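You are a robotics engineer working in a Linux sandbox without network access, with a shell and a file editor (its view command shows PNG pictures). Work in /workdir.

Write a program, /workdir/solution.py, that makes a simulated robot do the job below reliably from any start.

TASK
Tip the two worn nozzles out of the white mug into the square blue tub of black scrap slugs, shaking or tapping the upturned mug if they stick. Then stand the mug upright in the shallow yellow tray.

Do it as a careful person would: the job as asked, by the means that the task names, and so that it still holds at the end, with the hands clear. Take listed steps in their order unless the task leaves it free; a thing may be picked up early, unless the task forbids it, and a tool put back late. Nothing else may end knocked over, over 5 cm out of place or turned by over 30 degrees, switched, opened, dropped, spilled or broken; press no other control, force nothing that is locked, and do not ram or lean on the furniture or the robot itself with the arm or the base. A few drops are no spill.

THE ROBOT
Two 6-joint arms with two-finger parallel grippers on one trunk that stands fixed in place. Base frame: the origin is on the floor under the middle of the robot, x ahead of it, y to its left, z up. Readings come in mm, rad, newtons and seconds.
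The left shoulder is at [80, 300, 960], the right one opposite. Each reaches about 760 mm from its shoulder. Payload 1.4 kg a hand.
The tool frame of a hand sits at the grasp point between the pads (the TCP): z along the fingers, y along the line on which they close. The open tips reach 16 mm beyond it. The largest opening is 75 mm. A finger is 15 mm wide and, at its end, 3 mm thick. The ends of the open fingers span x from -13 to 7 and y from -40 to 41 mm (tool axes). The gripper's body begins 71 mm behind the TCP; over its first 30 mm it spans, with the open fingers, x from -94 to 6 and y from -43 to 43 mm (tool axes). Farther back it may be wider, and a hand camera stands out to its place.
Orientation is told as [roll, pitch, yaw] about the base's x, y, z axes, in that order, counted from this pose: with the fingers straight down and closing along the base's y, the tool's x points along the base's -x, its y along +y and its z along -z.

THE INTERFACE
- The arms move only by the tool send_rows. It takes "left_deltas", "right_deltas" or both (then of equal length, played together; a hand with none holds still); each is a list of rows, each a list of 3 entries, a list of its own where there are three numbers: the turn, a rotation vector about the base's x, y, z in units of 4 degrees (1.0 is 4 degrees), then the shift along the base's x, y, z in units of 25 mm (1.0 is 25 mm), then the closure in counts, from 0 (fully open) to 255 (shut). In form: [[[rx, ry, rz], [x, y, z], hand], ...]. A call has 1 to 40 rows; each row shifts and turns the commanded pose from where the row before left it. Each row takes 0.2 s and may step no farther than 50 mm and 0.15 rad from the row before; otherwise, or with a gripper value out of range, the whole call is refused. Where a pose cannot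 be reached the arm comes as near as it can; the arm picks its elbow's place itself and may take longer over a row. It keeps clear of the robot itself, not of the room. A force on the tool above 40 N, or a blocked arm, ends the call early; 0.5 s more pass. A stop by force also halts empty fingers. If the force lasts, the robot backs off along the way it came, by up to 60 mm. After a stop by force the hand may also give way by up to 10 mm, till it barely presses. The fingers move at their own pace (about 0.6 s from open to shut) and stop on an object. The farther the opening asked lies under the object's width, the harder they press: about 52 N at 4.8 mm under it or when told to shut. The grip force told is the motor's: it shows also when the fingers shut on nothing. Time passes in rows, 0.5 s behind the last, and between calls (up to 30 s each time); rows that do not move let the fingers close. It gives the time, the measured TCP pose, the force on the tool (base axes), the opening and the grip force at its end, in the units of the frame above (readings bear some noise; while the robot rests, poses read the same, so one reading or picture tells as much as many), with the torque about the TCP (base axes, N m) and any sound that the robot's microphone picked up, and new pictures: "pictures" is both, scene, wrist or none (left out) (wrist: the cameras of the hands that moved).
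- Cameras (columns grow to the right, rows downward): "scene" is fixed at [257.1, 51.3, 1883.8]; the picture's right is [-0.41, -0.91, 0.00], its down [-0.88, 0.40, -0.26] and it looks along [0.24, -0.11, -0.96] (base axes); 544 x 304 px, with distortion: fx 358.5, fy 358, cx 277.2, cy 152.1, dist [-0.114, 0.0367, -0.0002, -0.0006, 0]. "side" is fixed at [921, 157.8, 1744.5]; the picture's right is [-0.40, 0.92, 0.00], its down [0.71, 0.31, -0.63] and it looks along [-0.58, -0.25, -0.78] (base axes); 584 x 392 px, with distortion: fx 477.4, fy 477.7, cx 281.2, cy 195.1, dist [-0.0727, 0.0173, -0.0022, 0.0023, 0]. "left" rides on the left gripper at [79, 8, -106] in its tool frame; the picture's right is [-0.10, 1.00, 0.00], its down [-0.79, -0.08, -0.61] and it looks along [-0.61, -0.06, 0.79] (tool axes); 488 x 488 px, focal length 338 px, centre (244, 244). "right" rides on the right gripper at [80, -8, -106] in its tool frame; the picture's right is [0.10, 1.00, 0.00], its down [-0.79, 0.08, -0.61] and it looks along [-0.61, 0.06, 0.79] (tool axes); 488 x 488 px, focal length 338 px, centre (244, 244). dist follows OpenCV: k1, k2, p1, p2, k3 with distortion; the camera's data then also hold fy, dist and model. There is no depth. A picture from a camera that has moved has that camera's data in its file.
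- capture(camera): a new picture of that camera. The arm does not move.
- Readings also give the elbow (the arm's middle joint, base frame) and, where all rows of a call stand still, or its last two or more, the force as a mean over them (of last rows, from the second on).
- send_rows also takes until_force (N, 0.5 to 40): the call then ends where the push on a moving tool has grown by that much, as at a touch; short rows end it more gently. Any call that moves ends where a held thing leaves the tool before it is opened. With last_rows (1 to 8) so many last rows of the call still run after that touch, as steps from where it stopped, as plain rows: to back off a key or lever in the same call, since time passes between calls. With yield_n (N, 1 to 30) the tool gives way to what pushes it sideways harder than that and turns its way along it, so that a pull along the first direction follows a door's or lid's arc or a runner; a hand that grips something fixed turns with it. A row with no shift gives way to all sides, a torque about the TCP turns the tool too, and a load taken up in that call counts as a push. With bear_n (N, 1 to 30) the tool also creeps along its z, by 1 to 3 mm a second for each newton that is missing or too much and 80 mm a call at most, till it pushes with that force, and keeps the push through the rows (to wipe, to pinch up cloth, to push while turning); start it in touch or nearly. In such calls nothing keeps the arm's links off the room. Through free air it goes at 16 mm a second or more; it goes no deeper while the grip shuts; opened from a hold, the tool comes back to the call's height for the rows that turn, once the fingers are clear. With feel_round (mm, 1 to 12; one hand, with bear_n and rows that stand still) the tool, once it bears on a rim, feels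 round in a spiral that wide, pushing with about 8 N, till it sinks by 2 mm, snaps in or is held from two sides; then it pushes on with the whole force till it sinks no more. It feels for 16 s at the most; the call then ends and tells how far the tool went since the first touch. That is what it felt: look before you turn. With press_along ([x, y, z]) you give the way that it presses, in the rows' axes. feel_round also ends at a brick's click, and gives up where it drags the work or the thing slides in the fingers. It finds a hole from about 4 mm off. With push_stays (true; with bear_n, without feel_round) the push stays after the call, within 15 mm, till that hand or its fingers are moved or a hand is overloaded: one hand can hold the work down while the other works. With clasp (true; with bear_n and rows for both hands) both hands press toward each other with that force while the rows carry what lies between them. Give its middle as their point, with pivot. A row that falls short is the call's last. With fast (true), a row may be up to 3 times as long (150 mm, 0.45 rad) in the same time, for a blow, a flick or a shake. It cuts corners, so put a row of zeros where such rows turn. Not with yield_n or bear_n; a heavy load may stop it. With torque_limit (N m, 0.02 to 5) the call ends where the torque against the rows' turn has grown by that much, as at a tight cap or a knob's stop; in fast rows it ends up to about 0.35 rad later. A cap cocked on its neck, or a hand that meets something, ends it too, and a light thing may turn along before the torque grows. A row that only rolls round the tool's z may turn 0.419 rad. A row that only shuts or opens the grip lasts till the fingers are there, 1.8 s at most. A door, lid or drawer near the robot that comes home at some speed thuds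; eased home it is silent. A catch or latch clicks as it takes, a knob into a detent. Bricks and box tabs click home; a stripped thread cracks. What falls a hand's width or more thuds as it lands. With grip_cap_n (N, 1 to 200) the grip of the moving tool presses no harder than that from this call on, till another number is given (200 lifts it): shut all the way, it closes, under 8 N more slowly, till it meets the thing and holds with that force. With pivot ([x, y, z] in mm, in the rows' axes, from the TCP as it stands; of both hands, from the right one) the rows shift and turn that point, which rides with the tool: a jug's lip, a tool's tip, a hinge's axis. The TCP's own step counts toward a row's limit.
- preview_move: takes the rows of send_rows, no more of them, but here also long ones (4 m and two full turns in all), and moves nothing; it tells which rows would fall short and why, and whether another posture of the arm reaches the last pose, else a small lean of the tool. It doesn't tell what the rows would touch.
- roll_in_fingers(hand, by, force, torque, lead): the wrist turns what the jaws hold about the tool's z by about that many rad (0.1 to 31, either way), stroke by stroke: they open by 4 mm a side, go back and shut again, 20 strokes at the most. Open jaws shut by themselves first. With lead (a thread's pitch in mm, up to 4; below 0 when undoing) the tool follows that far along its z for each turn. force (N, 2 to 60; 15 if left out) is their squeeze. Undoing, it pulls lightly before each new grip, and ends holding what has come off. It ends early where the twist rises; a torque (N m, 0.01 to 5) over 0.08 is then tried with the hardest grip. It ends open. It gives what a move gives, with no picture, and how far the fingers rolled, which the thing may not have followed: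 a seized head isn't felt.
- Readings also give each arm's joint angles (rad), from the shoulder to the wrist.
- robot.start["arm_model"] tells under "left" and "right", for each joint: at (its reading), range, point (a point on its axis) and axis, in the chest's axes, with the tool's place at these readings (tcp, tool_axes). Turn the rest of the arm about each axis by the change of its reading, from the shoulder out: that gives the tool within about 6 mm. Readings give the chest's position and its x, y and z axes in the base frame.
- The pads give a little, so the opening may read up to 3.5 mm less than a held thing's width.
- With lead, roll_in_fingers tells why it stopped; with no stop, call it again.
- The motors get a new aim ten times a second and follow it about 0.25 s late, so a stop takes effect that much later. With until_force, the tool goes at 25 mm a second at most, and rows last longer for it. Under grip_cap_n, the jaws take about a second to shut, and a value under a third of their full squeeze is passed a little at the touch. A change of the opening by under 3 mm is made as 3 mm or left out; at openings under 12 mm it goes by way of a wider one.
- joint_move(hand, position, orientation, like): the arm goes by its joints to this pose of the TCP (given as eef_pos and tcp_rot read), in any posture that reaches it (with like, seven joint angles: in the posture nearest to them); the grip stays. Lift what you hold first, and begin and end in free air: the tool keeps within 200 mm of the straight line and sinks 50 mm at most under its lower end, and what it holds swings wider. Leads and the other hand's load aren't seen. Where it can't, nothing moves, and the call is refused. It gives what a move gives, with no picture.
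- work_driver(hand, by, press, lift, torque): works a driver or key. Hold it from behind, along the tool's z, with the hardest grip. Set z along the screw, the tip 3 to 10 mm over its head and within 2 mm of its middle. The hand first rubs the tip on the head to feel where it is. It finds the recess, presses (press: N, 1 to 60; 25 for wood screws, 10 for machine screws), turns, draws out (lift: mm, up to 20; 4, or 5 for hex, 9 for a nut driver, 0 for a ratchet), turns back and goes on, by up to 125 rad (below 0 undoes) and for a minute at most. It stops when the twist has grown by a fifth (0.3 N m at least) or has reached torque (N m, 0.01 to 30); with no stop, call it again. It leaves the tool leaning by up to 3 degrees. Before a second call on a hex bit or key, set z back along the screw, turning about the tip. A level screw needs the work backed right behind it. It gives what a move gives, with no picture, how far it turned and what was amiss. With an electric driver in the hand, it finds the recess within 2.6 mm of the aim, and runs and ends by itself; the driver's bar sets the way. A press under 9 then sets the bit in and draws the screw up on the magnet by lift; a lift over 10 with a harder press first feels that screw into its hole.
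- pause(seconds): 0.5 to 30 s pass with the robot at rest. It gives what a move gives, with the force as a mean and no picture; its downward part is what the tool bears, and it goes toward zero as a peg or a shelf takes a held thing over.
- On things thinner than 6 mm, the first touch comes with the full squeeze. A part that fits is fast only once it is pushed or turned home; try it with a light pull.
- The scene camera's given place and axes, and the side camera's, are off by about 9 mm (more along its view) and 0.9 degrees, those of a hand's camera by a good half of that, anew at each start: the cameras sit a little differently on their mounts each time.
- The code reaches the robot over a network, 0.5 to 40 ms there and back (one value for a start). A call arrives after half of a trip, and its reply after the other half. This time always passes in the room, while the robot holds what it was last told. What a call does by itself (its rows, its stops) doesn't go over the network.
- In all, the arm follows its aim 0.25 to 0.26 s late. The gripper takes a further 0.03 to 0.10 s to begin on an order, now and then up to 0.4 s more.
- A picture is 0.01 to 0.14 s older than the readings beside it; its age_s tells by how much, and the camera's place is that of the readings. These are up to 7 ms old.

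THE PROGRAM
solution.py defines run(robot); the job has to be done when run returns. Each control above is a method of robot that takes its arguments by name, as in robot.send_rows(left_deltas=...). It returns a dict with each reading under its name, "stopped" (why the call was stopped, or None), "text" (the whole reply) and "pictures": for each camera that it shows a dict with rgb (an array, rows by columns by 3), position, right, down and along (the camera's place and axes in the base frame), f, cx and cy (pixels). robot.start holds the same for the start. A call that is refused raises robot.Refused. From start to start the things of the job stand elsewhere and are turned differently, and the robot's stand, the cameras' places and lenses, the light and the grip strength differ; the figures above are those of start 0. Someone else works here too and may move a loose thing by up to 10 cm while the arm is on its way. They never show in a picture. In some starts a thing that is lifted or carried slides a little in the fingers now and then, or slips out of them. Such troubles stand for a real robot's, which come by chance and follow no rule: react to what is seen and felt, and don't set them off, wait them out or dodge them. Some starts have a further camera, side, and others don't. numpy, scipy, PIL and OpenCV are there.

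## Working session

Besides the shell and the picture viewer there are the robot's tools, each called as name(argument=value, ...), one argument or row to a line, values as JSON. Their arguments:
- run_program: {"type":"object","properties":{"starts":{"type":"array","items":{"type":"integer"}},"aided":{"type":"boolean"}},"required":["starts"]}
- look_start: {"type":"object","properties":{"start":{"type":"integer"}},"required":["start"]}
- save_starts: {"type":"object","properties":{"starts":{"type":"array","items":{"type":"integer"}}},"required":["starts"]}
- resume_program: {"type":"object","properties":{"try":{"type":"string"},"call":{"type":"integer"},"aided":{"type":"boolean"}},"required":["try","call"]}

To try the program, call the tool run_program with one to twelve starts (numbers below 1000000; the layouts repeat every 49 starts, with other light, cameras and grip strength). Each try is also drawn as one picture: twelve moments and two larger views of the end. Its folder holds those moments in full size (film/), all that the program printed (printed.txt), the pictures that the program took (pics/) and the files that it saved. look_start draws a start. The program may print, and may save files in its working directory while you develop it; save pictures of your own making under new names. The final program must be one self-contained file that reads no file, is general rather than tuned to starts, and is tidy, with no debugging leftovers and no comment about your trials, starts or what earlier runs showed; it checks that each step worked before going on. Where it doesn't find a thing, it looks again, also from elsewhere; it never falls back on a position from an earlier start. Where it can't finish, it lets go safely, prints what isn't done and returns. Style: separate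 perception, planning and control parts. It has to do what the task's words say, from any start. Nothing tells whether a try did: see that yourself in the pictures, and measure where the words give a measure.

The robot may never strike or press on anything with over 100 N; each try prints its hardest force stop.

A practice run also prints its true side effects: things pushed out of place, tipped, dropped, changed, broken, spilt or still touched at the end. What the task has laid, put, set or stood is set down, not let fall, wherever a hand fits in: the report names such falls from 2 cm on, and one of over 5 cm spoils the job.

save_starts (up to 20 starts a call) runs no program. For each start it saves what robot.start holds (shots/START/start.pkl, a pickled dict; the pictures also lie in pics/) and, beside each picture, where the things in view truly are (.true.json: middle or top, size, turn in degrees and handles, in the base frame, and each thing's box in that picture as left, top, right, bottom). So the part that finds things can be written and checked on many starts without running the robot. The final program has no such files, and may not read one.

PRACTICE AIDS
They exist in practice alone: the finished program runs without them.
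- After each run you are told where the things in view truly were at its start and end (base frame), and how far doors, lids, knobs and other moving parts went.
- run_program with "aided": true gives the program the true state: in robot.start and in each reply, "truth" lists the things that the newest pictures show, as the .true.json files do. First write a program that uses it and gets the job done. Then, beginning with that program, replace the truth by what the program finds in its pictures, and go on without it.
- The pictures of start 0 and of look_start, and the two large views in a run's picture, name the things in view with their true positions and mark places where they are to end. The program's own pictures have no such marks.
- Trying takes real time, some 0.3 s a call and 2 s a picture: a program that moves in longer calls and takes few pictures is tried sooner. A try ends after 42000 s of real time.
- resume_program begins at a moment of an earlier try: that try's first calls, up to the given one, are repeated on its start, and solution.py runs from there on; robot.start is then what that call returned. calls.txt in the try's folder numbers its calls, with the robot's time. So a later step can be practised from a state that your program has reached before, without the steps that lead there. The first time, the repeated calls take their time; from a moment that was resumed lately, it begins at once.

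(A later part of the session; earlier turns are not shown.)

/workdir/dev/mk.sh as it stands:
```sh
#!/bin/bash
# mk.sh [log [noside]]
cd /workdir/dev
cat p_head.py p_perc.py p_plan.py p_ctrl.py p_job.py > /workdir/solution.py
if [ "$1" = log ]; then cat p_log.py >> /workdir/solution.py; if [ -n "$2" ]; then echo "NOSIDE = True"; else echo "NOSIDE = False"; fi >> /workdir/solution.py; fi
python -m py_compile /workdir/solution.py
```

```bash
cd /workdir/dev; cat p_job.py; cat p_log.py; cat sum.py; cat l.sh
```

```text
# ---------------------------------------------------------------- the job

ATTEMPTS = 8
SHAKES = (0, 40, 75, 110)  # the stroke of the shake in one pour after the other
YAWS = np.radians(np.arange(0, 360, 5))
BENCH_LOOK = Viewpoint(450, 0.9)
MUG_LOOKS = [Viewpoint(300, 0.8), Viewpoint(340, 1.0, swing=0.5), Viewpoint(340, 1.0, swing=-0.5)]
TUB_LOOKS = [Viewpoint(350, 1.55, roll=1.9, aside=0.27), Viewpoint(400, 1.3, aside=0.25)]


class Job:
    """The steps of the job.  The left arm works and the right one lends its camera.

    The bench's map is shifted by `offset` to match the working arm's readings.
    """

    def __init__(self, robot):
        self.robot = robot
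        self.arm, self.helper = Arm(robot, "left"), Arm(robot, "right")
        self.cameras = [name for name in ("scene", "side") if name in robot.start["pictures"]]
        self.start_level = min(self.arm.tool.p[2], self.helper.tool.p[2]) - 25
        self.bench, self.offset = Bench(), np.zeros(3)
        self.origin = self.planned_hold = self.known_gap = self.tub_before = None
        self.pours, self.nozzles = 0, 0
        self.set_down = self.standing = False

    @property
    def pouring(self):
        return self.nozzles < 2 and self.pours < len(SHAKES)

    # Looking

    def fixed_views(self):
        return [View(name, self.robot.capture(camera=name)["pictures"][name]) for name in self.cameras]

    def ground(self):
        level = self.start_level if self.bench.level is None else self.bench.level + self.offset[2]
        return Ground(level, {shape: pose.shifted(self.offset) for shape, pose in self.bench.poses.items()
                              if shape is not MUG or self.arm.held is None})

    def park(self, arm, tucked=False):
        ground = self.ground()
        arm.travel(ground, park_joints(arm.chain, ground.level, tucked))

    def look_at(self, arm, target, viewpoint):
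        ground = self.ground()
        arm.travel(ground, look_joints(arm.chain, ground, arm.mount, target, viewpoint))
        return arm.look()

    def survey(self):
        """Map the bench with the fixed cameras, with the arms placed otherwise or their own cameras if need be."""
        for tucked in (False, True):
            for arm in (self.arm, self.helper):
                self.park(arm, tucked)
            for view in self.fixed_views():
                self.bench.add(view)
            if self.bench.complete():
                return
        for arm in (self.arm, self.helper):
            for across in (250, 0):
                target = np.array([WORKSPACE_CENTRE[0], across * arm.chain.outward, self.ground().level])
                self.bench.add(self.look_at(arm, target, BENCH_LOOK))
            self.park(arm)
            if self.bench.complete():
                return
        raise Trouble("no camera finds the " + " or the ".join(
            shape.name for shape in (MUG, TUB, TRAY) if shape not in self.bench.poses))

    def moved(self, shape):
        """Look whether a bin has been moved, and if so note its new place."""
        return self.bench.follow(shape, self.bench.lined_up(self.fixed_views()))

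    def locate_mug(self):
        """The mug's pose for the working arm, and the tray's as seen in the same picture."""
        arm, bench = self.arm, self.bench
        for viewpoint in MUG_LOOKS:
            things = self.ground().things
            view = self.look_at(arm, 0.7 * things[MUG].p + 0.3 * things[TRAY].p + 50 * UP, viewpoint)
            mug = search(view, MUG, things[MUG].p, 140, rise=40)
            if mug.merit < 0.8 or mug.pose.tilt > UPRIGHT:
                mug = max(mug, search_leaning(view, things[MUG].p, 140), key=lambda fit: fit.merit)
            views = bench.lined_up(self.fixed_views())
            mapped = bench.look_for(MUG, views, bench.poses[MUG].p, 140, SURE)
            bench.follow(TRAY, views)
            if mug.merit > SURE:
                break
        else:
            raise Trouble("the mug is not found standing")
        tray = search(view, TRAY, bench.poses[TRAY].p + self.offset, 60, rise=40)
        tray_seen = tray.merit > SURE and tray.doubt < 4
        scores = 2 * handle_scores(view, mug.pose @ Pose.level(np.zeros(3), -mug.pose.yaw), YAWS)
        level = mug if mug.pose.tilt < UPRIGHT or not tray_seen else tray
        fix = arm.level_by(level.pose) if level.pose.tilt < UPRIGHT else TOOL
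        mug = fix @ mug.pose @ Pose.level(np.zeros(3), -mug.pose.yaw)
        if mug.tilt < UPRIGHT and mapped:
            scores += sum(handle_scores(view, Pose.level(search(view, MUG, bench.poses[MUG].p, 15).pose.p), YAWS)
                          for view in views)
            floor = TRAY_FLOOR if clear_of(TRAY, bench.poses, bench.poses[MUG]) < -20 else 0
            self.offset = mug.p - floor * UP - bench.poses[MUG].p
        elif tray_seen:
            self.offset = (fix @ tray.pose).p - bench.poses[TRAY].p
        self.note_mug(mug)
        mug = mug @ Pose.level(np.zeros(3), YAWS[np.argmax(scores)])
        return mug, fix @ tray.pose if tray_seen else self.ground().things[TRAY]

    def note_mug(self, mug):
        self.bench.poses[MUG] = Pose.level(np.r_[(mug.p - self.offset)[:2], self.bench.level])

    def track_mug(self, mug):
        """The mug as the hand's camera sees it from close by; the map is shifted along with it."""
        fit = track(self.arm.look(), MUG, mug, 35)
        if fit.merit < SURE or np.linalg.norm(fit.pose.p - mug.p) > 22:
            raise Trouble("the mug is no longer where it was")
        seen = fit.pose
        if mug.tilt < UPRIGHT:
            seen = Pose.level((self.arm.level_by(seen) @ seen).p, mug.yaw)
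        self.offset = self.offset + seen.p - mug.p
        return seen

    def look_into_tub(self):
        """Maps of the colours in the tub, from one viewpoint after the other."""
        for viewpoint in TUB_LOOKS:
            self.moved(TUB)
            tub = self.bench.poses[TUB]
            view = self.look_at(self.helper, tub.p + 30 * UP, viewpoint)
            fingers = self.helper.tool.place(Fingers(self.helper.gap).points)
            self.park(self.helper)
            fit = search(view, TUB, tub.p, 90, rise=40)
            if fit.merit > LIKELY:
                yield warmth_in(view, fit.pose, fingers)

    def measure_hold(self):
        """Find where the mug now sits in the fingers; False if it may have slid or turned far enough to fall."""
        arm = self.arm
        if not arm.holding():
            raise Trouble("the mug is not between the fingers")
        if arm.by_the_tips():
            arm.held = held_at(arm.held, min(depth_of(arm.held), -6))
        fit = find_held(arm.look(), arm.tool, arm.held, np.arange(-16, depth_of(arm.held) + 8, 1.5))
        shifted = abs(arm.gap - self.known_gap) > 0.6
        if fit.merit > (LIKELY if shifted else SURE):
            arm.held, self.known_gap = arm.tool.inverse() @ fit.pose, arm.gap
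        elif shifted:
            return False
        return (not arm.by_the_tips() and depth_of(arm.held) > max(depth_of(self.planned_hold) - 17, 0)
                and np.linalg.norm(rotvec_of(arm.held.R @ self.planned_hold.R.T)) < np.radians(15))

    # Handling

    def pick_up(self, mug):
        arm = self.arm
        hold = plan_pinch(arm.chain, self.ground(), mug, self.pouring)
        arm.closure = ASTRIDE
        near = mug @ hovering(hold).shifted(25 * UP - 25 * unit(hold.R[:, 2] * [1, 1, 0]))
        arm.travel(self.ground(), arm.chain.nearest(near, arm.chain.easy)[0])
        mug = self.track_mug(mug)
        for _ in range(3):
            arm.settle(mug @ hovering(hold))
            last, mug = mug, self.track_mug(mug)
            if np.linalg.norm(mug.p - last.p) < 5:
                break
        arm.settle(mug @ hold, speed=0.35, under=5, over=2)
        arm.grip(SHUT)
        arm.held, self.planned_hold = arm.tool.inverse() @ mug, hold.inverse()
        self.known_gap, self.set_down = arm.gap, False
        well_placed = mug.tilt < UPRIGHT and clear_of(TUB, self.ground().things, mug) > -20
        self.origin = mug if well_placed else None
        if not self.measure_hold():
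            raise Trouble("the fingers have a poor hold on the mug")
        arm.follow([arm.aim], speed=0.2, load=MUG_WEIGHT)
        if not well_placed:
            self.over_tray()

    def place_in_tray(self):
        return plan_stand(self.arm.chain, self.ground(), self.arm.held)[0]

    def over_tray(self):
        """Lift the mug clear of what is under it, and bring it upright over the tray."""
        arm, ground = self.arm, self.ground()
        gap = ground.gaps(arm.chain, arm.aim, arm.held).min()
        if gap < 0:
            arm.rise(SKIM - gap)
        above = carried(ground, self.place_in_tray())
        arm.travel(ground, arm.chain.nearest(above, arm.chain.easy, 60, arm.held)[0], speed=0.6)
        self.measure_hold()

    def carry(self, place, any_hold=False):
        """Take the mug low and upright to above a place, checking the hold after each short step."""
        for step in plan_carry(self.ground(), self.arm.place, place):
            self.arm.settle(step, aside=7, under=8)
            if not self.measure_hold() and not any_hold:
                raise Trouble("the mug has slid in the fingers")

    def lower(self, place):
        """Ease the mug down till its weight is off the hand; False if it meets something on the way."""
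        arm = self.arm
        arm.settle(place.shifted(14 * UP), speed=0.3, aside=4, over=7)
        self.measure_hold()
        if arm.place.p[2] < place.p[2] + 24:
            arm.move(place.shifted(-2 * UP), speed=0.15, load=0.0)
            self.set_down = arm.place.p[2] < place.p[2] + 15
        return self.set_down

    def release(self):
        arm = self.arm
        if arm.held is not None:
            self.note_mug(arm.place)
        arm.held, arm.load = None, 0.0
        arm.grip(ASTRIDE)
        arm.rise(max(self.ground().level + MUG.height + HOVER + 35 - arm.tool.p[2], 20), speed=0.35)

    def pouring_path(self):
        path = plan_pour(self.arm.chain, self.ground(), self.arm.held)
        if path is None:
            raise Trouble("the arm cannot upturn the mug over the tub with this hold")
        return path

    def pour(self):
        """Upturn the mug over the tub, shaking it if an earlier pour was not enough, and come back over the tray."""
        arm = self.arm
        self.carry(self.place_in_tray())
        self.moved(TUB)
        for _ in range(3):
            arm.travel(self.ground(), self.pouring_path()[0], speed=0.6)
            if not self.measure_hold() and arm.by_the_tips():
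                raise Trouble("the mug has slid to the fingertips")
            if not self.moved(TUB):
                break
        path = self.pouring_path()
        arm.follow(path, speed=0.45, rest=4)
        if SHAKES[self.pours]:
            arm.shake(SHAKES[self.pours])
        self.pours += 1
        arm.follow([arm.chain.raised(q, 15) for q in path[::-1]], speed=0.6)
        self.measure_hold()
        self.over_tray()

    def count(self):
        for warmth in self.look_into_tub():
            self.nozzles = max(self.nozzles, count_nozzles(warmth, self.tub_before))
            if self.nozzles == 2:
                break

    def stand(self):
        for _ in range(3):
            place = self.place_in_tray()
            self.carry(place, any_hold=True)
            if not self.moved(TRAY) and self.lower(place):
                return
        raise Trouble("the mug doesn't come down on the tray's floor")

    # Recovering

    def put_back(self):
        """Set the mug down by the shortest way: where it is, if that is flat, else where it came from."""
        arm, ground = self.arm, self.ground()
        if self.origin is None or arm.place.tilt > 3 * UPRIGHT or arm.place.p[2] > ground.level + TUB.height:
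            return self.put_in_tray()
        self.measure_hold()
        mug = arm.place
        if clear_of(TRAY, ground.things, mug) > 3 and np.linalg.norm((mug.p - self.origin.p)[:2]) < 60:
            place = Pose.level(np.r_[mug.p[:2], ground.level], mug.yaw)
        elif room_in_tray(ground.things[TRAY], mug) > 3:
            place = Pose.level(np.r_[mug.p[:2], ground.level + TRAY_FLOOR], mug.yaw)
        else:
            place = min(self.origin, self.place_in_tray(), key=lambda pose: np.linalg.norm(pose.p - mug.p))
            self.carry(place, any_hold=True)
        if not self.lower(place):
            raise Trouble("the mug doesn't come down on flat ground")

    def put_in_tray(self):
        self.over_tray()
        self.stand()

    def sink(self):
        """Let the mug slowly down on whatever lies beneath it."""
        mug = self.arm.place
        self.arm.move(mug.shifted((self.ground().level - mug.p[2]) * UP), speed=0.15, load=0.0)

    def let_go(self):
        """After a step that failed: set down what is still held, and get the hands free and clear."""
        for way in (self.put_back, self.put_in_tray, self.sink):
            if not self.arm.holding() or works(way):
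                break
        works(self.release)
        for arm in (self.helper, self.arm):
            works(self.park, arm)

    # The whole

    def attempt(self):
        """Do what is left to do; nothing is once the emptied mug has been set down and is seen in the tray."""
        mug, tray = self.locate_mug()
        self.standing = mug.tilt < UPRIGHT and room_in_tray(tray, mug) > -4
        if self.standing and self.set_down and not self.pouring:
            return True
        self.pick_up(mug)
        self.standing = False
        while self.pouring:
            self.pour()
            self.count()
        self.stand()
        self.release()
        return False

    def do(self):
        for arm in (self.arm, self.helper):
            arm.rise(120)
        self.survey()
        self.tub_before = next(self.look_into_tub(), None)
        for _ in range(ATTEMPTS):
            try:
                if self.attempt():
                    break
            except Trouble as trouble:
                print("Starting afresh:", trouble)
                self.let_go()
        self.park(self.arm)

    def report(self):
        if self.nozzles < 2:
            print(f"Not done: {self.nozzles} of the 2 nozzles seen in the tub.")
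        if not self.standing:
            print("Not done: the mug is not seen standing in the tray.")
        if self.nozzles == 2 and self.standing:
            print("Done: both nozzles are in the tub and the mug stands in the tray.")


def works(step, *arguments):
    try:
        step(*arguments)
    except Trouble as trouble:
        print("That didn't work:", trouble)
        return False
    return True


def run(robot):
    job = Job(robot)
    if not works(job.do):
        job.let_go()
    job.report()


# ---- practice only
import pickle, builtins, time, traceback, sys
np.set_printoptions(linewidth=200, suppress=True)
_f = open('dbg.txt', 'w'); _S = {'truth': {}, 'shots': [], 'job': None, 'clock': 0}
def _p(*a): builtins.print(*a, file=_f, flush=True)
def _r(v, n=0): return str(np.round(np.asarray(v, float), n).tolist()).replace('.0,', ',').replace('.0]', ']').replace(' ', '')
def _where():
    return '>'.join(f.name for f in traceback.extract_stack() if f.name in Job.__dict__ and f.name not in ('do', 'fixed_views', 'attempt', 'look_at'))
def _truemug(T):
    m = [t for t in T if t['name'] == 'mug']
    if not m: return ''
    m = m[0]; c = np.array(m['centre']) - 19 * heading(np.radians(m['yaw']))
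    return f"mug {_r(c - [0, 0, 47.5])} y{m['yaw']:.0f} t{m['tilt']:.0f} noz " + ' '.join(_r(t['centre']) for t in T if t['name'] == 'flush nozzle')
class _Spy:
    def __init__(s, r): s._r = r; s.start = r.start; s.Refused = r.Refused
    def send_rows(s, **k):
        rep = s._r.send_rows(**k); side = 'left' if 'left_deltas' in k else 'right'; j = _S['job']
        a = j.arm if j.arm.side == side else j.helper; a._read(rep); w = a.chain.tool(a.aim); t = a.tool
        x = [l for l in rep['text'].split('\n') if not l.startswith(('left_', 'right_', 'chest', 'clock', 'truth')) and 'joints allow' not in l and l.strip()]
        _p(f"{rep['clock']:5.1f} {side[0]} {_where()} n{len(k[side + '_deltas'])} at{_r(t.p)} e{_r(t.p - w.p + a.trim)}{_r(np.degrees(rotvec_of(t.R @ w.R.T)))} g{rep[side + '_finger_gap']} F{_r(rep[side + '_wrist_force'])}", rep['stopped'] or '', x or '')
        T = {t['name']: t for t in rep.get('truth') or []}
        if side == 'left' and a.held is not None and _where().split('>')[-1] == 'pour' and 'mug' in T and 'slug tub' in T:
            g = j.ground(); tub = np.array(T['slug tub']['centre']); m = a.place
            _p('      POUR err', _r(np.array(T['mug']['centre']) - tub - (m.place([19, 0, 47.5]) - g.things[TUB].p - 35 * UP)), 'tilt', T['mug']['tilt'], f'{np.degrees(m.tilt):.0f} gap {g.gaps(a.chain, a.joints, a.held).min():.0f} tub', _r(tub[:2]))
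        return rep
    def capture(s, camera):
        rep = s._r.capture(camera=camera); j = _S['job']; a = j.helper if camera == j.helper.side else j.arm
        m = None if j.arm.held is None else j.arm.tool @ j.arm.held
        _S['shots'].append(dict(where=_where(), name=camera, pic=rep['pictures'][camera], truth=rep.get('truth'), tool=(a.tool.p, a.tool.R), mount=(a.mount.p, a.mount.R), gap=a.gap,
            held=None if j.arm.held is None else (j.arm.held.p, j.arm.held.R), offset=j.offset, bench={k.name: (v.p, v.R) for k, v in j.bench.poses.items()}, shifts=dict(j.bench.shifts)))
        _p(f"   cap#{len(_S['shots']) - 1} {camera} {_where()}", _truemug(rep.get('truth') or []) if camera != 'side' else '', '' if m is None or camera == 'side' else f'| think {_r(m.p)} t{np.degrees(m.tilt):.0f}')
        return rep
    def __getattr__(s, n): return getattr(s._r, n)
def _wrap(name, fmt):
    f = globals()[name]
    def g(*a, **k):
        r = f(*a, **k)
        if sys._getframe(1).f_code.co_name not in ('find_held', 'search_by_colour', '<dictcomp>', 'plan_pinch', '<genexpr>'): _p('     ', name, fmt(r, *a))
        return r
    globals()[name] = g
_fit = lambda r, v, s, *a: f"{v.name} {s.name} {_r(r.pose.p)} y{np.degrees(r.pose.yaw):.0f} t{np.degrees(r.pose.tilt):.1f} sup{r.support:.2f} mer{r.merit:.2f} d{r.doubt:.1f}"
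_wrap('search', _fit); _wrap('track', _fit)
_wrap('plan_pinch', lambda r, c, g, m, *a: f"pitch {np.degrees(-np.arcsin(r.R[2, 2])):.0f} mug {_r(m.p)} y{np.degrees(m.yaw):.0f} t{np.degrees(m.tilt):.0f}")
_wrap('search_leaning', lambda r, v, *a: _fit(r, v, MUG))
def _hold(r, v, tool, held, *a):
    h = r.pose.inverse() @ tool; f = _S['job'].planned_hold.inverse(); _S['shots'][-1]['fit'] = (r.pose.p, r.pose.R)
    return f"depth {95 - h.p[2]:.0f} moved {_r(f.R.T @ (h.p - f.p))} rot {_r(np.degrees(rotvec_of(h.R.T @ f.R)))} sup{r.support:.2f} mer{r.merit:.2f} at {_r(r.pose.p)} t{np.degrees(r.pose.tilt):.0f} off {_r(_S['job'].offset)}"
_wrap('find_held', _hold)
_wrap('count_nozzles', lambda r, w, t: f"{r} area 0")
def print(*a): builtins.print(*a); _p('PRINT', *a)
_wrap('plan_stand', lambda r, c, g, *a: f"{_r(r[0].p)} room {room_in_tray(g.things[TRAY], r[0]):.0f} {r[1]}")
_wrap('plan_pour', lambda r, *a: r and f"{_r(np.degrees(r[0]))} {_r(np.degrees(r[-1]))}")
_init = Job.__init__
def _init2(s, r): _S['job'] = s; _init(s, r)
Job.__init__ = _init2
_run = run
def run(robot):
    if NOSIDE: robot.start['pictures'].pop('side', None)
    try: _run(_Spy(robot))
    except Exception: _p(traceback.format_exc()); raise
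    finally: pickle.dump(_S['shots'], open('shots.pkl', 'wb'))
import sys,glob,re,pickle
for d in sorted(sum((glob.glob(f'/workdir/runs/{r}*') for r in sys.argv[1:]),[])):
    L=open(d+'/dbg.txt').read().split('\n'); o=[]; last=None
    for l in L:
        if m:=re.search(r'plan_pinch pitch (\d+).* t(\d+)',l): o.append(f'P{m[1]}'+(f'/t{m[2]}' if int(m[2])>4 else '')); last=None
        if m:=re.search(r'find_held depth (-?\d+).*rot \[-?\d+,(-?\d+),.*mer([\d.]+)',l):
            k=(int(m[1]),int(m[2]))
            if float(m[3])<.7: o.append(f'?{k[0]},{k[1]}m{m[3]}')
            elif not last or abs(k[0]-last[0])+abs(k[1]-last[1])>2: o.append(f'{k[0]},{k[1]}'); last=k
        if 'plan_pour' in l and (not o or o[-1]!='|'): o.append('|')
        if m:=re.search(r'count_nozzles (\d).*area (\d+)',l): o.append(f'N{m[1]}')
        if l.startswith('PRINT') and 'Done' not in l: o.append('<'+l[6:].replace('Starting afresh: ','').replace('the left arm did not finish a move: ','')[:62]+'>')
        if 'Error' in l: o.append(l)
        if 'search_leaning' in l: o.append('lean')
        if 'out of reach' in l and 'PRINT' not in l: o.append('short')
    print(d.split('/')[-1],' '.join(o))
#!/bin/bash
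# l.sh RUN from to : compact log between clock times
awk -v a=$2 -v b=$3 '/^ *[0-9]+\.[0-9] [lr] /{t=$1+0} t>=a&&t<=b' /workdir/runs/$1/dbg.txt | grep -v "cap#.*side\|search s" | sed 's/ noz [^|]*//; s/| think.*//; s/measure_hold/mh/; s/ F\[[^]]*\]//; s/ off \[.*//; s/  */ /g' | cut -c1-140
```

```bash
cd /workdir/dev; ./mk.sh log; tail -2 ../solution.py
```

```text
    finally: pickle.dump(_S['shots'], open('shots.pkl', 'wb'))
NOSIDE = False
```

run_program(
  starts=[102,103,104,105,106,107,108,109,110,111],
  aided=true,
)

```text
start 102: the program ran to its end; ended at 101 s after 63 calls; force stops 0; side effects: none; picture: runs/026_start102/film.png
truly, at the start (base frame, mm): mug middle [452.0, 344.0, 907.0], turned 180.0 degrees; slug tub middle [453.0, -59.0, 895.0], turned 148.0 degrees; flush nozzle middle [485.0, 344.0, 877.0], turned -90.0 degrees; flush nozzle middle [455.0, 344.0, 877.0], turned -90.0 degrees; count tray top [470.0, 209.0, 864.0], turned -90.0 degrees; star slug middle [433.0, -94.0, 871.0], turned -35.0 degrees; round slug middle [466.0, -87.0, 871.0], turned -107.0 degrees; oval slug middle [420.0, -59.0, 871.0], turned 55.0 degrees; hexagon slug middle [497.0, -71.0, 871.0], turned -37.0 degrees; square slug middle [455.0, -52.0, 871.0], turned -49.0 degrees; spline slug middle [490.0, -38.0, 885.0], turned -151.0 degrees; round slug middle [427.0, -24.0, 871.0], turned 83.0 degrees; shop rag middle [600.0, -360.0, 687.0], its own corners [[513.0, -281.0, 686.0], [512.0, -441.0, 686.0], [689.0, -449.0, 686.0], [688.0, -272.0, 686.0]], 99% lying open; cross slug middle [463.0, -16.0, 871.0], turned 61.0 degrees; wire cutter three length handwheel middle [277.0, 90.0, 787.0], turned to 0.0 degrees (shut 0.0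, open 360.0); wire cutter three wire speed switch middle [503.0, 793.0, 599.0], turned to 60.0 degrees (shut 0.0, open 60.0)
truly, at the end (base frame, mm): mug middle [455.0, 223.0, 911.0], turned 161.0 degrees; slug tub middle [453.0, -59.0, 895.0], turned 148.0 degrees; flush nozzle middle [375.0, -79.0, 873.0], turned -51.0 degrees; flush nozzle middle [439.0, 22.0, 873.0], turned -52.0 degrees; count tray top [470.0, 209.0, 864.0], turned -90.0 degrees; counting tray middle [470.0, 209.0, 875.0], turned -90.0 degrees; star slug middle [433.0, -94.0, 871.0], turned -35.0 degrees; round slug middle [466.0, -87.0, 871.0], turned -107.0 degrees; oval slug middle [420.0, -59.0, 871.0], turned 55.0 degrees
truly, parts that move: wire cutter three length handwheel turns from 0 (shut) to 360 (open) degrees: 0 at the start, 0 to 0 on the way, 0 at the end; wire cutter three wire speed switch turns from 0 (shut) to 60 (open) degrees: 60 at the start, 60 to 60 on the way, 60 at the end; wire cutter three toggle clamp turns from 0 (shut) to 72 (open) degrees: -0 at the start, -0 to -0 on the way, -0 at the end; wire cutter three clamp arm turns from 0 (shut) to 72 (open) degrees: 1 at the start, 1 to 1 on the way, 1 at the end; wire cutter three clamp pad slides from 0 (shut) to 2 (open) mm: -0 at the start, -0 to -0 on the way, -0 at the end
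Done: both nozzles are in the tub and the mug stands in the tray.

start 103: the program ran to its end; ended at 103 s after 63 calls; force stops 0; side effects: none; picture: runs/026_start103/film.png
truly, at the start (base frame, mm): mug middle [552.0, 220.0, 907.0], turned 180.0 degrees; slug tub middle [528.0, -109.0, 895.0], turned 86.0 degrees; flush nozzle middle [585.0, 220.0, 877.0], turned -90.0 degrees; flush nozzle middle [555.0, 220.0, 877.0], turned -90.0 degrees; count tray top [570.0, 85.0, 864.0], turned -90.0 degrees; round slug middle [510.0, -133.0, 871.0], turned -169.0 degrees; hexagon slug middle [538.0, -154.0, 871.0], turned -100.0 degrees; star slug middle [488.0, -108.0, 871.0], turned -97.0 degrees; spline slug middle [564.0, -132.0, 885.0], turned 147.0 degrees; square slug middle [535.0, -108.0, 871.0], turned -111.0 degrees; oval slug middle [513.0, -79.0, 871.0], turned -7.0 degrees; cross slug middle [571.0, -98.0, 871.0], turned -1.0 degrees; round slug middle [547.0, -70.0, 871.0], turned 21.0 degrees; counting tray middle [570.0, 85.0, 875.0], turned -90.0 degrees; wire cutter three length handwheel middle [377.0, 40.0, 787.0], turned to 0.0 degrees (shut 0.0, open 360.0); shop rag middle [700.0, -410.0, 687.0], its own corners [[613.0, -331.0, 686.0], [612.0, -491.0, 686.0], [789.0, -499.0, 686.0], [788.0, -322.0, 686.0]], 99% lying open
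truly, at the end (base frame, mm): mug middle [554.0, 90.0, 911.0], turned 165.0 degrees; slug tub middle [528.0, -109.0, 895.0], turned 86.0 degrees; flush nozzle middle [548.0, -92.0, 883.0], turned -127.0 degrees; flush nozzle middle [476.0, -69.0, 873.0], turned 108.0 degrees; count tray top [570.0, 85.0, 864.0], turned -90.0 degrees; round slug middle [510.0, -133.0, 871.0], turned -169.0 degrees; hexagon slug middle [538.0, -154.0, 871.0], turned -100.0 degrees; star slug middle [488.0, -107.0, 871.0], turned -98.0 degrees; spline slug middle [564.0, -132.0, 885.0], turned 147.0 degrees; clover slug middle [565.0, -132.0, 871.0], turned 153.0 degrees; square slug middle [535.0, -108.0, 871.0], turned -111.0 degrees
truly, parts that move: wire cutter three length handwheel turns from 0 (shut) to 360 (open) degrees: 0 at the start, 0 to 0 on the way, 0 at the end; wire cutter three toggle clamp turns from 0 (shut) to 72 (open) degrees: -0 at the start, -0 to -0 on the way, -0 at the end; wire cutter three clamp arm turns from 0 (shut) to 72 (open) degrees: 1 at the start, 1 to 1 on the way, 1 at the end; wire cutter three clamp pad slides from 0 (shut) to 2 (open) mm: -0 at the start, -0 to -0 on the way, -0 at the end
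Done: both nozzles are in the tub and the mug stands in the tray.

start 104: the program ran to its end; ended at 107 s after 63 calls; force stops 0; side effects: none; picture: runs/026_start104/film.png
truly, at the start (base frame, mm): mug middle [534.0, 160.0, 907.0], turned 180.0 degrees; slug tub middle [488.0, -179.0, 895.0], turned -172.0 degrees; flush nozzle middle [567.0, 160.0, 877.0], turned -90.0 degrees; flush nozzle middle [537.0, 160.0, 877.0], turned -90.0 degrees; count tray top [552.0, 25.0, 864.0], turned -90.0 degrees; oval slug middle [462.0, -200.0, 871.0], turned 94.0 degrees; round slug middle [446.0, -169.0, 871.0], turned 123.0 degrees; star slug middle [495.0, -219.0, 871.0], turned 5.0 degrees; square slug middle [485.0, -172.0, 871.0], turned -9.0 degrees; cross slug middle [468.0, -139.0, 871.0], turned 101.0 degrees; round slug middle [515.0, -192.0, 871.0], turned -67.0 degrees; spline slug middle [503.0, -139.0, 885.0], turned -112.0 degrees; hexagon slug middle [530.0, -160.0, 871.0], turned 2.0 degrees; wire cutter three length handwheel middle [327.0, 40.0, 787.0], turned to 0.0 degrees (shut 0.0, open 360.0); counting tray middle [552.0, 25.0, 875.0], turned -90.0 degrees; shop rag middle [650.0, -410.0, 687.0], its own corners [[563.0, -331.0, 686.0], [562.0, -491.0, 686.0], [739.0, -499.0, 686.0], [738.0, -322.0, 686.0]], 99% lying open
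truly, at the end (base frame, mm): mug middle [537.0, 32.0, 911.0], turned 164.0 degrees; slug tub middle [488.0, -179.0, 895.0], turned -172.0 degrees; oval slug middle [462.0, -200.0, 871.0], turned 94.0 degrees; star slug middle [495.0, -219.0, 871.0], turned 5.0 degrees; round slug middle [446.0, -169.0, 871.0], turned 123.0 degrees; square slug middle [485.0, -172.0, 871.0], turned -9.0 degrees; round slug middle [515.0, -192.0, 871.0], turned -67.0 degrees; cross slug middle [468.0, -139.0, 871.0], turned 101.0 degrees; spline slug middle [503.0, -139.0, 885.0], turned -112.0 degrees; hexagon slug middle [530.0, -160.0, 871.0], turned 2.0 degrees
truly, parts that move: wire cutter three length handwheel turns from 0 (shut) to 360 (open) degrees: 0 at the start, 0 to 0 on the way, 0 at the end; wire cutter three toggle clamp turns from 0 (shut) to 72 (open) degrees: -0 at the start, -0 to -0 on the way, -0 at the end; wire cutter three clamp arm turns from 0 (shut) to 72 (open) degrees: 1 at the start, 1 to 1 on the way, 1 at the end; wire cutter three clamp pad slides from 0 (shut) to 2 (open) mm: -0 at the start, -0 to -0 on the way, -0 at the end
Done: both nozzles are in the tub and the mug stands in the tray.

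start 105: the program ran to its end; ended at 104 s after 63 calls; force stops 0; side effects: none; picture: runs/026_start105/film.png
truly, at the start (base frame, mm): mug middle [499.0, 160.0, 907.0], turned 180.0 degrees; slug tub middle [492.0, -135.0, 895.0], turned 175.0 degrees; flush nozzle middle [532.0, 160.0, 877.0], turned -90.0 degrees; flush nozzle middle [502.0, 160.0, 877.0], turned -90.0 degrees; count tray top [517.0, 25.0, 864.0], turned -90.0 degrees; star slug middle [490.0, -175.0, 871.0], turned -8.0 degrees; oval slug middle [462.0, -150.0, 871.0], turned 82.0 degrees; round slug middle [516.0, -154.0, 871.0], turned -80.0 degrees; round slug middle [453.0, -116.0, 871.0], turned 110.0 degrees; square slug middle [491.0, -128.0, 871.0], turned -22.0 degrees; hexagon slug middle [537.0, -126.0, 871.0], turned -10.0 degrees; cross slug middle [481.0, -92.0, 871.0], turned 88.0 degrees; spline slug middle [515.0, -100.0, 885.0], turned -124.0 degrees; wire cutter three length handwheel middle [377.0, 40.0, 787.0], turned to 0.0 degrees (shut 0.0, open 360.0); counting tray middle [517.0, 25.0, 875.0], turned -90.0 degrees; shop rag middle [700.0, -410.0, 687.0], its own corners [[613.0, -331.0, 686.0], [612.0, -491.0, 686.0], [789.0, -499.0, 686.0], [788.0, -322.0, 686.0]], 99% lying open
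truly, at the end (base frame, mm): mug middle [497.0, 38.0, 911.0], turned 159.0 degrees; slug tub middle [492.0, -135.0, 895.0], turned 175.0 degrees; flush nozzle middle [506.0, -77.0, 878.0], turned -17.0 degrees; flush nozzle middle [442.0, -76.0, 873.0], turned -24.0 degrees; count tray top [517.0, 25.0, 864.0], turned -90.0 degrees; star slug middle [490.0, -175.0, 871.0], turned -8.0 degrees; oval slug middle [462.0, -150.0, 871.0], turned 82.0 degrees; round slug middle [516.0, -154.0, 871.0], turned -80.0 degrees; round slug middle [453.0, -116.0, 871.0], turned 110.0 degrees; square slug middle [491.0, -127.0, 871.0], turned -22.0 degrees; cross slug middle [481.0, -92.0, 871.0], turned 88.0 degrees; hexagon slug middle [537.0, -126.0, 871.0], turned -10.0 degrees; spline slug middle [516.0, -100.0, 885.0], turned -124.0 degrees
truly, parts that move: wire cutter three length handwheel turns from 0 (shut) to 360 (open) degrees: 0 at the start, 0 to 0 on the way, 0 at the end; wire cutter three toggle clamp turns from 0 (shut) to 72 (open) degrees: -0 at the start, -0 to -0 on the way, -0 at the end; wire cutter three clamp arm turns from 0 (shut) to 72 (open) degrees: 1 at the start, 1 to 1 on the way, 1 at the end; wire cutter three clamp pad slides from 0 (shut) to 2 (open) mm: -0 at the start, -0 to -0 on the way, -0 at the end
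Done: both nozzles are in the tub and the mug stands in the tray.

start 106: the program ran to its end; ended at 108 s after 66 calls; force stops 0; side effects: none; picture: runs/026_start106/film.png
truly, at the start (base frame, mm): mug middle [552.0, 254.0, 907.0], turned 180.0 degrees; slug tub middle [495.0, -110.0, 895.0], turned 176.0 degrees; flush nozzle middle [585.0, 254.0, 877.0], turned -90.0 degrees; flush nozzle middle [555.0, 254.0, 877.0], turned -90.0 degrees; count tray top [500.0, 91.0, 864.0], turned 102.0 degrees; star slug middle [494.0, -150.0, 871.0], turned -7.0 degrees; oval slug middle [465.0, -125.0, 871.0], turned 83.0 degrees; round slug middle [519.0, -128.0, 871.0], turned -79.0 degrees; round slug middle [456.0, -91.0, 871.0], turned 111.0 degrees; square slug middle [494.0, -103.0, 871.0], turned -21.0 degrees; wire cutter three length handwheel middle [377.0, 90.0, 787.0], turned to 0.0 degrees (shut 0.0, open 360.0); counting tray middle [500.0, 91.0, 875.0], turned 102.0 degrees; hexagon slug middle [540.0, -100.0, 871.0], turned -10.0 degrees; cross slug middle [484.0, -67.0, 871.0], turned 89.0 degrees; spline slug middle [518.0, -74.0, 885.0], turned -123.0 degrees; clover slug middle [518.0, -73.0, 871.0], turned -117.0 degrees
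truly, at the end (base frame, mm): mug middle [473.0, 98.0, 911.0], turned 158.0 degrees; slug tub middle [495.0, -110.0, 895.0], turned 176.0 degrees; flush nozzle middle [476.0, -88.0, 884.0], turned -60.0 degrees; flush nozzle middle [445.0, -49.0, 874.0], turned 180.0 degrees; star slug middle [494.0, -150.0, 871.0], turned -7.0 degrees; oval slug middle [465.0, -125.0, 871.0], turned 83.0 degrees; round slug middle [519.0, -128.0, 871.0], turned -79.0 degrees; round slug middle [456.0, -91.0, 871.0], turned 111.0 degrees; square slug middle [494.0, -103.0, 871.0], turned -21.0 degrees
truly, parts that move: wire cutter three length handwheel turns from 0 (shut) to 360 (open) degrees: 0 at the start, 0 to 0 on the way, 0 at the end; wire cutter three toggle clamp turns from 0 (shut) to 72 (open) degrees: -0 at the start, -0 to -0 on the way, -0 at the end; wire cutter three clamp arm turns from 0 (shut) to 72 (open) degrees: 1 at the start, 1 to 1 on the way, 1 at the end; wire cutter three clamp pad slides from 0 (shut) to 2 (open) mm: -0 at the start, -0 to -0 on the way, -0 at the end
Done: both nozzles are in the tub and the mug stands in the tray.

start 107: the program ran to its end; ended at 103 s after 63 calls; force stops 0; side effects: none; picture: runs/026_start107/film.png
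truly, at the start (base frame, mm): mug middle [452.0, 207.0, 907.0], turned 180.0 degrees; slug tub middle [446.0, -99.0, 895.0], turned 4.0 degrees; flush nozzle middle [485.0, 207.0, 877.0], turned -90.0 degrees; flush nozzle middle [455.0, 207.0, 877.0], turned -90.0 degrees; count tray top [470.0, 72.0, 864.0], turned -90.0 degrees; spline slug middle [429.0, -138.0, 885.0], turned 65.0 degrees; cross slug middle [463.0, -140.0, 871.0], turned -83.0 degrees; hexagon slug middle [403.0, -115.0, 871.0], turned 179.0 degrees; square slug middle [448.0, -106.0, 871.0], turned 168.0 degrees; round slug middle [488.0, -112.0, 871.0], turned -61.0 degrees; round slug middle [420.0, -84.0, 871.0], turned 109.0 degrees; oval slug middle [473.0, -80.0, 871.0], turned -89.0 degrees; star slug middle [442.0, -59.0, 871.0], turned -179.0 degrees; wire cutter three length handwheel middle [277.0, 40.0, 787.0], turned to 0.0 degrees (shut 0.0, open 360.0); counting tray middle [470.0, 72.0, 875.0], turned -90.0 degrees; shop rag middle [600.0, -410.0, 687.0], its own corners [[513.0, -331.0, 686.0], [512.0, -491.0, 686.0], [689.0, -499.0, 686.0], [688.0, -322.0, 686.0]], 99% lying open
truly, at the end (base frame, mm): mug middle [455.0, 83.0, 911.0], turned 158.0 degrees; slug tub middle [446.0, -99.0, 895.0], turned 4.0 degrees; flush nozzle middle [385.0, -64.0, 873.0], turned 142.0 degrees; flush nozzle middle [473.0, -49.0, 873.0], turned -102.0 degrees; spline slug middle [429.0, -138.0, 885.0], turned 65.0 degrees; clover slug middle [429.0, -139.0, 871.0], turned 72.0 degrees; hexagon slug middle [403.0, -115.0, 871.0], turned 179.0 degrees; cross slug middle [463.0, -140.0, 871.0], turned -83.0 degrees; square slug middle [448.0, -106.0, 871.0], turned 168.0 degrees;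 round slug middle [420.0, -84.0, 871.0], turned 109.0 degrees; round slug middle [488.0, -112.0, 871.0], turned -61.0 degrees; oval slug middle [473.0, -80.0, 871.0], turned -89.0 degrees
truly, parts that move: wire cutter three length handwheel turns from 0 (shut) to 360 (open) degrees: 0 at the start, 0 to 0 on the way, 0 at the end; wire cutter three toggle clamp turns from 0 (shut) to 72 (open) degrees: -0 at the start, -0 to -0 on the way, -0 at the end; wire cutter three clamp arm turns from 0 (shut) to 72 (open) degrees: 1 at the start, 1 to 1 on the way, 1 at the end; wire cutter three clamp pad slides from 0 (shut) to 2 (open) mm: -0 at the start, -0 to -0 on the way, -0 at the end
Done: both nozzles are in the tub and the mug stands in the tray.

start 108: the program ran to its end; ended at 298 s after 168 calls; force stops 0; side effects: none; picture: runs/026_start108/film.png
truly, at the start (base frame, mm): mug middle [452.0, 340.0, 907.0], turned 180.0 degrees; slug tub middle [486.0, 24.0, 895.0], turned -36.0 degrees; flush nozzle middle [485.0, 340.0, 877.0], turned -90.0 degrees; flush nozzle middle [455.0, 340.0, 877.0], turned -90.0 degrees; count tray top [470.0, 205.0, 864.0], turned -90.0 degrees; shop rag middle [600.0, -360.0, 687.0], its own corners [[513.0, -281.0, 686.0], [512.0, -441.0, 686.0], [689.0, -449.0, 686.0], [688.0, -272.0, 686.0]], 99% lying open; cross slug middle [472.0, -19.0, 871.0], turned -123.0 degrees; round slug middle [509.0, -13.0, 871.0], turned -101.0 degrees; spline slug middle [448.0, 6.0, 885.0], turned 24.0 degrees; square slug middle [483.0, 17.0, 871.0], turned 127.0 degrees; hexagon slug middle [443.0, 39.0, 871.0], turned 138.0 degrees; oval slug middle [519.0, 21.0, 871.0], turned -130.0 degrees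; round slug middle [476.0, 52.0, 871.0], turned 69.0 degrees; star slug middle [509.0, 57.0, 871.0], turned 141.0 degrees; wire cutter three length handwheel middle [277.0, 90.0, 787.0], turned to 0.0 degrees (shut 0.0, open 360.0); wire cutter three wire speed switch middle [503.0, 793.0, 599.0], turned to 60.0 degrees (shut 0.0, open 60.0)
truly, at the end (base frame, mm): mug middle [454.0, 211.0, 911.0], turned 164.0 degrees; slug tub middle [486.0, 24.0, 895.0], turned -36.0 degrees; flush nozzle middle [355.0, 12.0, 869.0], turned -24.0 degrees; flush nozzle middle [422.0, 1.0, 873.0], turned 96.0 degrees; count tray top [470.0, 205.0, 864.0], turned -90.0 degrees; counting tray middle [470.0, 205.0, 875.0], turned -90.0 degrees
truly, parts that move: wire cutter three length handwheel turns from 0 (shut) to 360 (open) degrees: 0 at the start, 0 to 0 on the way, 0 at the end; wire cutter three wire speed switch turns from 0 (shut) to 60 (open) degrees: 60 at the start, 60 to 60 on the way, 60 at the end; wire cutter three toggle clamp turns from 0 (shut) to 72 (open) degrees: -0 at the start, -0 to -0 on the way, -0 at the end; wire cutter three clamp arm turns from 0 (shut) to 72 (open) degrees: 1 at the start, 1 to 1 on the way, 1 at the end
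Starting afresh: the mug has slid in the fingers
Not done: 1 of the 2 nozzles seen in the tub.

start 109: the program ran to its end; ended at 104 s after 63 calls; force stops 0; side effects: none; picture: runs/026_start109/film.png
truly, at the start (base frame, mm): mug middle [502.0, 211.0, 907.0], turned 180.0 degrees; slug tub middle [560.0, -83.0, 895.0], turned -88.0 degrees; flush nozzle middle [535.0, 211.0, 877.0], turned -90.0 degrees; flush nozzle middle [505.0, 211.0, 877.0], turned -90.0 degrees; count tray top [500.0, 77.0, 864.0], turned 89.0 degrees; round slug middle [546.0, -124.0, 871.0], turned -153.0 degrees; cross slug middle [518.0, -99.0, 871.0], turned -174.0 degrees; oval slug middle [579.0, -111.0, 871.0], turned 179.0 degrees; square slug middle [553.0, -85.0, 871.0], turned 76.0 degrees; spline slug middle [522.0, -64.0, 885.0], turned -27.0 degrees; wire cutter three length handwheel middle [327.0, 40.0, 787.0], turned to 0.0 degrees (shut 0.0, open 360.0); counting tray middle [500.0, 77.0, 875.0], turned 89.0 degrees; star slug middle [600.0, -80.0, 871.0], turned 89.0 degrees; hexagon slug middle [545.0, -40.0, 871.0], turned 87.0 degrees; round slug middle [576.0, -57.0, 871.0], turned 17.0 degrees; shop rag middle [650.0, -410.0, 687.0], its own corners [[563.0, -331.0, 686.0], [562.0, -491.0, 686.0], [739.0, -499.0, 686.0], [738.0, -322.0, 686.0]], 99% lying open
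truly, at the end (base frame, mm): mug middle [484.0, 91.0, 911.0], turned 155.0 degrees; slug tub middle [560.0, -83.0, 895.0], turned -88.0 degrees; flush nozzle middle [612.0, -49.0, 873.0], turned 159.0 degrees; flush nozzle middle [515.0, -29.0, 874.0], turned -164.0 degrees; count tray top [500.0, 77.0, 864.0], turned 89.0 degrees
truly, parts that move: wire cutter three length handwheel turns from 0 (shut) to 360 (open) degrees: 0 at the start, 0 to 0 on the way, 0 at the end; wire cutter three toggle clamp turns from 0 (shut) to 72 (open) degrees: -0 at the start, -0 to -0 on the way, -0 at the end; wire cutter three clamp arm turns from 0 (shut) to 72 (open) degrees: 1 at the start, 1 to 1 on the way, 1 at the end; wire cutter three clamp pad slides from 0 (shut) to 2 (open) mm: -0 at the start, -0 to -0 on the way, -0 at the end
Done: both nozzles are in the tub and the mug stands in the tray.

start 110: the program ran to its end; ended at 454 s after 239 calls; force stops 0; side effects: mug tipped; picture: runs/026_start110/film.png
truly, at the start (base frame, mm): mug middle [502.0, 269.0, 907.0], turned 180.0 degrees; slug tub middle [467.0, -128.0, 895.0], turned -118.0 degrees; flush nozzle middle [535.0, 269.0, 877.0], turned -90.0 degrees; flush nozzle middle [505.0, 269.0, 877.0], turned -90.0 degrees; count tray top [520.0, 134.0, 864.0], turned -90.0 degrees; round slug middle [434.0, -156.0, 871.0], turned 177.0 degrees; oval slug middle [469.0, -161.0, 871.0], turned 149.0 degrees; cross slug middle [423.0, -121.0, 871.0], turned 155.0 degrees; square slug middle [460.0, -126.0, 871.0], turned 45.0 degrees; star slug middle [503.0, -146.0, 871.0], turned 59.0 degrees; round slug middle [494.0, -114.0, 871.0], turned -13.0 degrees; spline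 slug middle [444.0, -92.0, 885.0], turned -57.0 degrees; hexagon slug middle [476.0, -83.0, 871.0], turned 56.0 degrees; counting tray middle [520.0, 134.0, 875.0], turned -90.0 degrees; wire cutter three length handwheel middle [327.0, 40.0, 787.0], turned to -0.0 degrees (shut 0.0, open 360.0); shop rag middle [650.0, -410.0, 687.0], its own corners [[563.0, -331.0, 686.0], [562.0, -491.0, 686.0], [739.0, -499.0, 686.0], [738.0, -322.0, 686.0]], 99% lying open
truly, at the end (base frame, mm): mug middle [541.0, 161.0, 903.0], turned 175.0 degrees; slug tub middle [467.0, -128.0, 895.0], turned -118.0 degrees; flush nozzle middle [399.0, -163.0, 873.0], turned 30.0 degrees; flush nozzle middle [392.0, 20.0, 864.0], turned -170.0 degrees; count tray top [522.0, 141.0, 864.0], turned -88.0 degrees; round slug middle [434.0, -156.0, 871.0], turned 177.0 degrees; oval slug middle [469.0, -161.0, 871.0], turned 149.0 degrees; cross slug middle [423.0, -121.0, 871.0], turned 155.0 degrees; square slug middle [460.0, -126.0, 871.0], turned 45.0 degrees; star slug middle [503.0, -146.0, 871.0], turned 59.0 degrees; spline slug middle [444.0, -93.0, 885.0], turned -57.0 degrees; counting tray middle [522.0, 141.0, 875.0], turned -88.0 degrees; round slug middle [494.0, -114.0, 871.0], turned -13.0 degrees; hexagon slug middle [476.0, -83.0, 871.0], turned 56.0 degrees
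truly, parts that move: wire cutter three length handwheel turns from 0 (shut) to 360 (open) degrees: -0 at the start, -0 to -0 on the way, 0 at the end; wire cutter three toggle clamp turns from 0 (shut) to 72 (open) degrees: -0 at the start, -0 to -0 on the way, -0 at the end; wire cutter three clamp arm turns from 0 (shut) to 72 (open) degrees: 1 at the start, 1 to 1 on the way, 1 at the end; wire cutter three clamp pad slides from 0 (shut) to 2 (open) mm: -0 at the start, -0 to -0 on the way, -0 at the end
Starting afresh: the mug has slid in the fingers
Starting afresh: the mug has slid in the fingers
Starting afresh: the left arm did not finish a move: stopped in row 9 (left hand): the held thing left the tool; the commanded pose is now the measured one
Starting afresh: the mug is not found standing
Starting afresh: the mug is not found standing
Starting afresh: the mug is not found standing
Starting afresh: the mug is not found standing
Starting afresh: the mug is not found standing
Not done: 1 of the 2 nozzles seen in the tub.
Not done: the mug is not seen standing in the tray.

start 111: the program ran to its end; ended at 104 s after 64 calls; force stops 0; side effects: none; picture: runs/026_start111/film.png
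truly, at the start (base frame, mm): mug middle [502.0, 277.0, 907.0], turned 180.0 degrees; slug tub middle [489.0, -44.0, 895.0], turned -3.0 degrees; flush nozzle middle [505.0, 277.0, 877.0], turned -90.0 degrees; count tray top [543.0, 144.0, 864.0], turned -96.0 degrees; spline slug middle [467.0, -80.0, 885.0], turned 58.0 degrees; cross slug middle [501.0, -87.0, 871.0], turned -90.0 degrees; hexagon slug middle [445.0, -55.0, 871.0], turned 172.0 degrees; square slug middle [490.0, -51.0, 871.0], turned 160.0 degrees; round slug middle [529.0, -62.0, 871.0], turned -68.0 degrees; wire cutter three length handwheel middle [327.0, 40.0, 787.0], turned to 0.0 degrees (shut 0.0, open 360.0); round slug middle [465.0, -26.0, 871.0], turned 102.0 degrees; counting tray middle [543.0, 144.0, 875.0], turned -96.0 degrees; oval slug middle [518.0, -28.0, 871.0], turned -96.0 degrees; shop rag middle [650.0, -410.0, 687.0], its own corners [[563.0, -331.0, 686.0], [562.0, -491.0, 686.0], [739.0, -499.0, 686.0], [738.0, -322.0, 686.0]], 99% lying open
truly, at the end (base frame, mm): mug middle [530.0, 156.0, 911.0], turned 161.0 degrees; slug tub middle [489.0, -44.0, 895.0], turned -3.0 degrees; spline slug middle [467.0, -80.0, 885.0], turned 58.0 degrees; cross slug middle [501.0, -87.0, 871.0], turned -90.0 degrees; counting tray middle [543.0, 144.0, 875.0], turned -96.0 degrees
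truly, parts that move: wire cutter three length handwheel turns from 0 (shut) to 360 (open) degrees: 0 at the start, 0 to 0 on the way, 0 at the end; wire cutter three toggle clamp turns from 0 (shut) to 72 (open) degrees: -0 at the start, -0 to -0 on the way, -0 at the end; wire cutter three clamp arm turns from 0 (shut) to 72 (open) degrees: 1 at the start, 1 to 1 on the way, 1 at the end; wire cutter three clamp pad slides from 0 (shut) to 2 (open) mm: -0 at the start, -0 to -0 on the way, -0 at the end
Done: both nozzles are in the tub and the mug stands in the tray.
```

```bash
cd /workdir/dev; python sum.py 026; grep -n "POUR\|PRINT\|count_nozzles" ../runs/026_start108/dbg.txt | cut -c1-150; echo; grep -n "POUR\|PRINT\|count_nozzles" ../runs/026_start110/dbg.txt | cut -c1-150
```

```text
026_start102 P60 32,-1 | 30,-6 27,-7 N2 21,-8
026_start103 P55 27,0 | N2
026_start104 P55 30,0 | N2
026_start105 P60 31,-1 | N2
026_start106 P60 28,-2 | N2
026_start107 P60 29,0 | N2
026_start108 lean P60 31,-1 | 28,-4 | 25,-7 N1 N1 | 21,-10 N1 N1 | 18,-10 | 3,-7 0,-7 N1 N1 <the mug has slid in the fingers> P60 30,0 | 30,-3 | 23,-14 14,-7 N1 N1 <Not done: 1 of the 2 nozzles seen in the tub.>
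026_start109 P60 32,0 | 30,-3 22,-8 N2
026_start110 P60 28,-1 | 21,-4 | 16,-8 N1 N1 | N1 N1 | 10,-5 | 10,-8 4,-7 N1 N1 <the mug has slid in the fingers> P60 29,-1 -12,0 <the mug has slid in the fingers> P60 34,-2 32,-5 | <stopped in row 9 (left hand): the held thing left the tool; th> lean lean lean <the mug is not found standing> lean lean lean <the mug is not found standing> lean lean lean <the mug is not found standing> lean lean lean <the mug is not found standing> lean lean lean <the mug is not found standing> <Not done: 1 of the 2 nozzles seen in the tub.> <Not done: the mug is not seen standing in the tray.>
026_start111 P60 30,0 | N2
58:      POUR err [-12,-3,-2] tilt 54 56 gap 48 tub [486,24]
65:      POUR err [-16,-1,-10] tilt 113 115 gap 43 tub [486,24]
67:      POUR err [-14,0,-1] tilt 53 57 gap 60 tub [486,24]
80:      count_nozzles 1 area 0
87:      count_nozzles 1 area 0
96:      POUR err [-14,0,-1] tilt 52 56 gap 47 tub [486,24]
103:      POUR err [-16,1,-11] tilt 111 114 gap 50 tub [486,24]
105:      POUR err [-13,-4,-12] tilt 110 115 gap 53 tub [486,24]
107:      POUR err [-13,-3,-5] tilt 53 57 gap 61 tub [486,24]
120:      count_nozzles 1 area 0
127:      count_nozzles 1 area 0
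136:      POUR err [-13,-0,-5] tilt 52 56 gap 42 tub [486,24]
143:      POUR err [-16,0,-12] tilt 110 113 gap 59 tub [486,24]
145:      POUR err [-10,-0,-9] tilt 114 114 gap 62 tub [486,24]
147:      POUR err [-7,-2,-14] tilt 52 57 gap 61 tub [486,24]
160:      count_nozzles 1 area 0
167:      count_nozzles 1 area 0
172:PRINT Starting afresh: the mug has slid in the fingers
213:      POUR err [-10,-3,-1] tilt 54 56 gap 50 tub [486,24]
220:      POUR err [-13,-1,-10] tilt 115 118 gap 54 tub [486,24]
222:      POUR err [-9,-10,-14] tilt 111 119 gap 59 tub [486,24]
224:      POUR err [-9,-13,-5] tilt 59 57 gap 60 tub [486,24]
237:      count_nozzles 1 area 0
244:      count_nozzles 1 area 0
270:PRINT Not done: 1 of the 2 nozzles seen in the tub.

56:      POUR err [-6,5,-9] tilt 55 56 gap 52 tub [467,-128]
63:      POUR err [-5,6,-9] tilt 116 120 gap 41 tub [467,-128]
65:      POUR err [-10,2,-8] tilt 56 57 gap 63 tub [467,-128]
78:      count_nozzles 1 area 0
85:      count_nozzles 1 area 0
94:      POUR err [-10,11,-8] tilt 53 55 gap 41 tub [467,-128]
101:      POUR err [-7,7,-10] tilt 117 119 gap 54 tub [467,-128]
103:      POUR err [-5,8,-10] tilt 119 121 gap 64 tub [467,-128]
105:      POUR err [-12,8,-7] tilt 55 57 gap 61 tub [467,-128]
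118:      count_nozzles 1 area 0
125:      count_nozzles 1 area 0
134:      POUR err [-5,11,-12] tilt 53 56 gap 40 tub [467,-128]
141:      POUR err [-7,7,-9] tilt 118 119 gap 43 tub [467,-128]
143:      POUR err [-8,5,-12] tilt 116 120 gap 48 tub [467,-128]
145:      POUR err [-13,7,-6] tilt 56 57 gap 64 tub [467,-128]
158:      count_nozzles 1 area 0
165:      count_nozzles 1 area 0
170:PRINT Starting afresh: the mug has slid in the fingers
205:PRINT Starting afresh: the mug has slid in the fingers
249:      POUR err [-19,116,-103] tilt 68 25 gap 64 tub [467,-128]
250:PRINT Starting afresh: the left arm did not finish a move: stopped in row 9 (left hand): the held thing left the tool; the commanded pose is now t
279:PRINT Starting afresh: the mug is not found standing
308:PRINT Starting afresh: the mug is not found standing
337:PRINT Starting afresh: the mug is not found standing
366:PRINT Starting afresh: the mug is not found standing
395:PRINT Starting afresh: the mug is not found standing
401:PRINT Not done: 1 of the 2 nozzles seen in the tub.
402:PRINT Not done: the mug is not seen standing in the tray.
```

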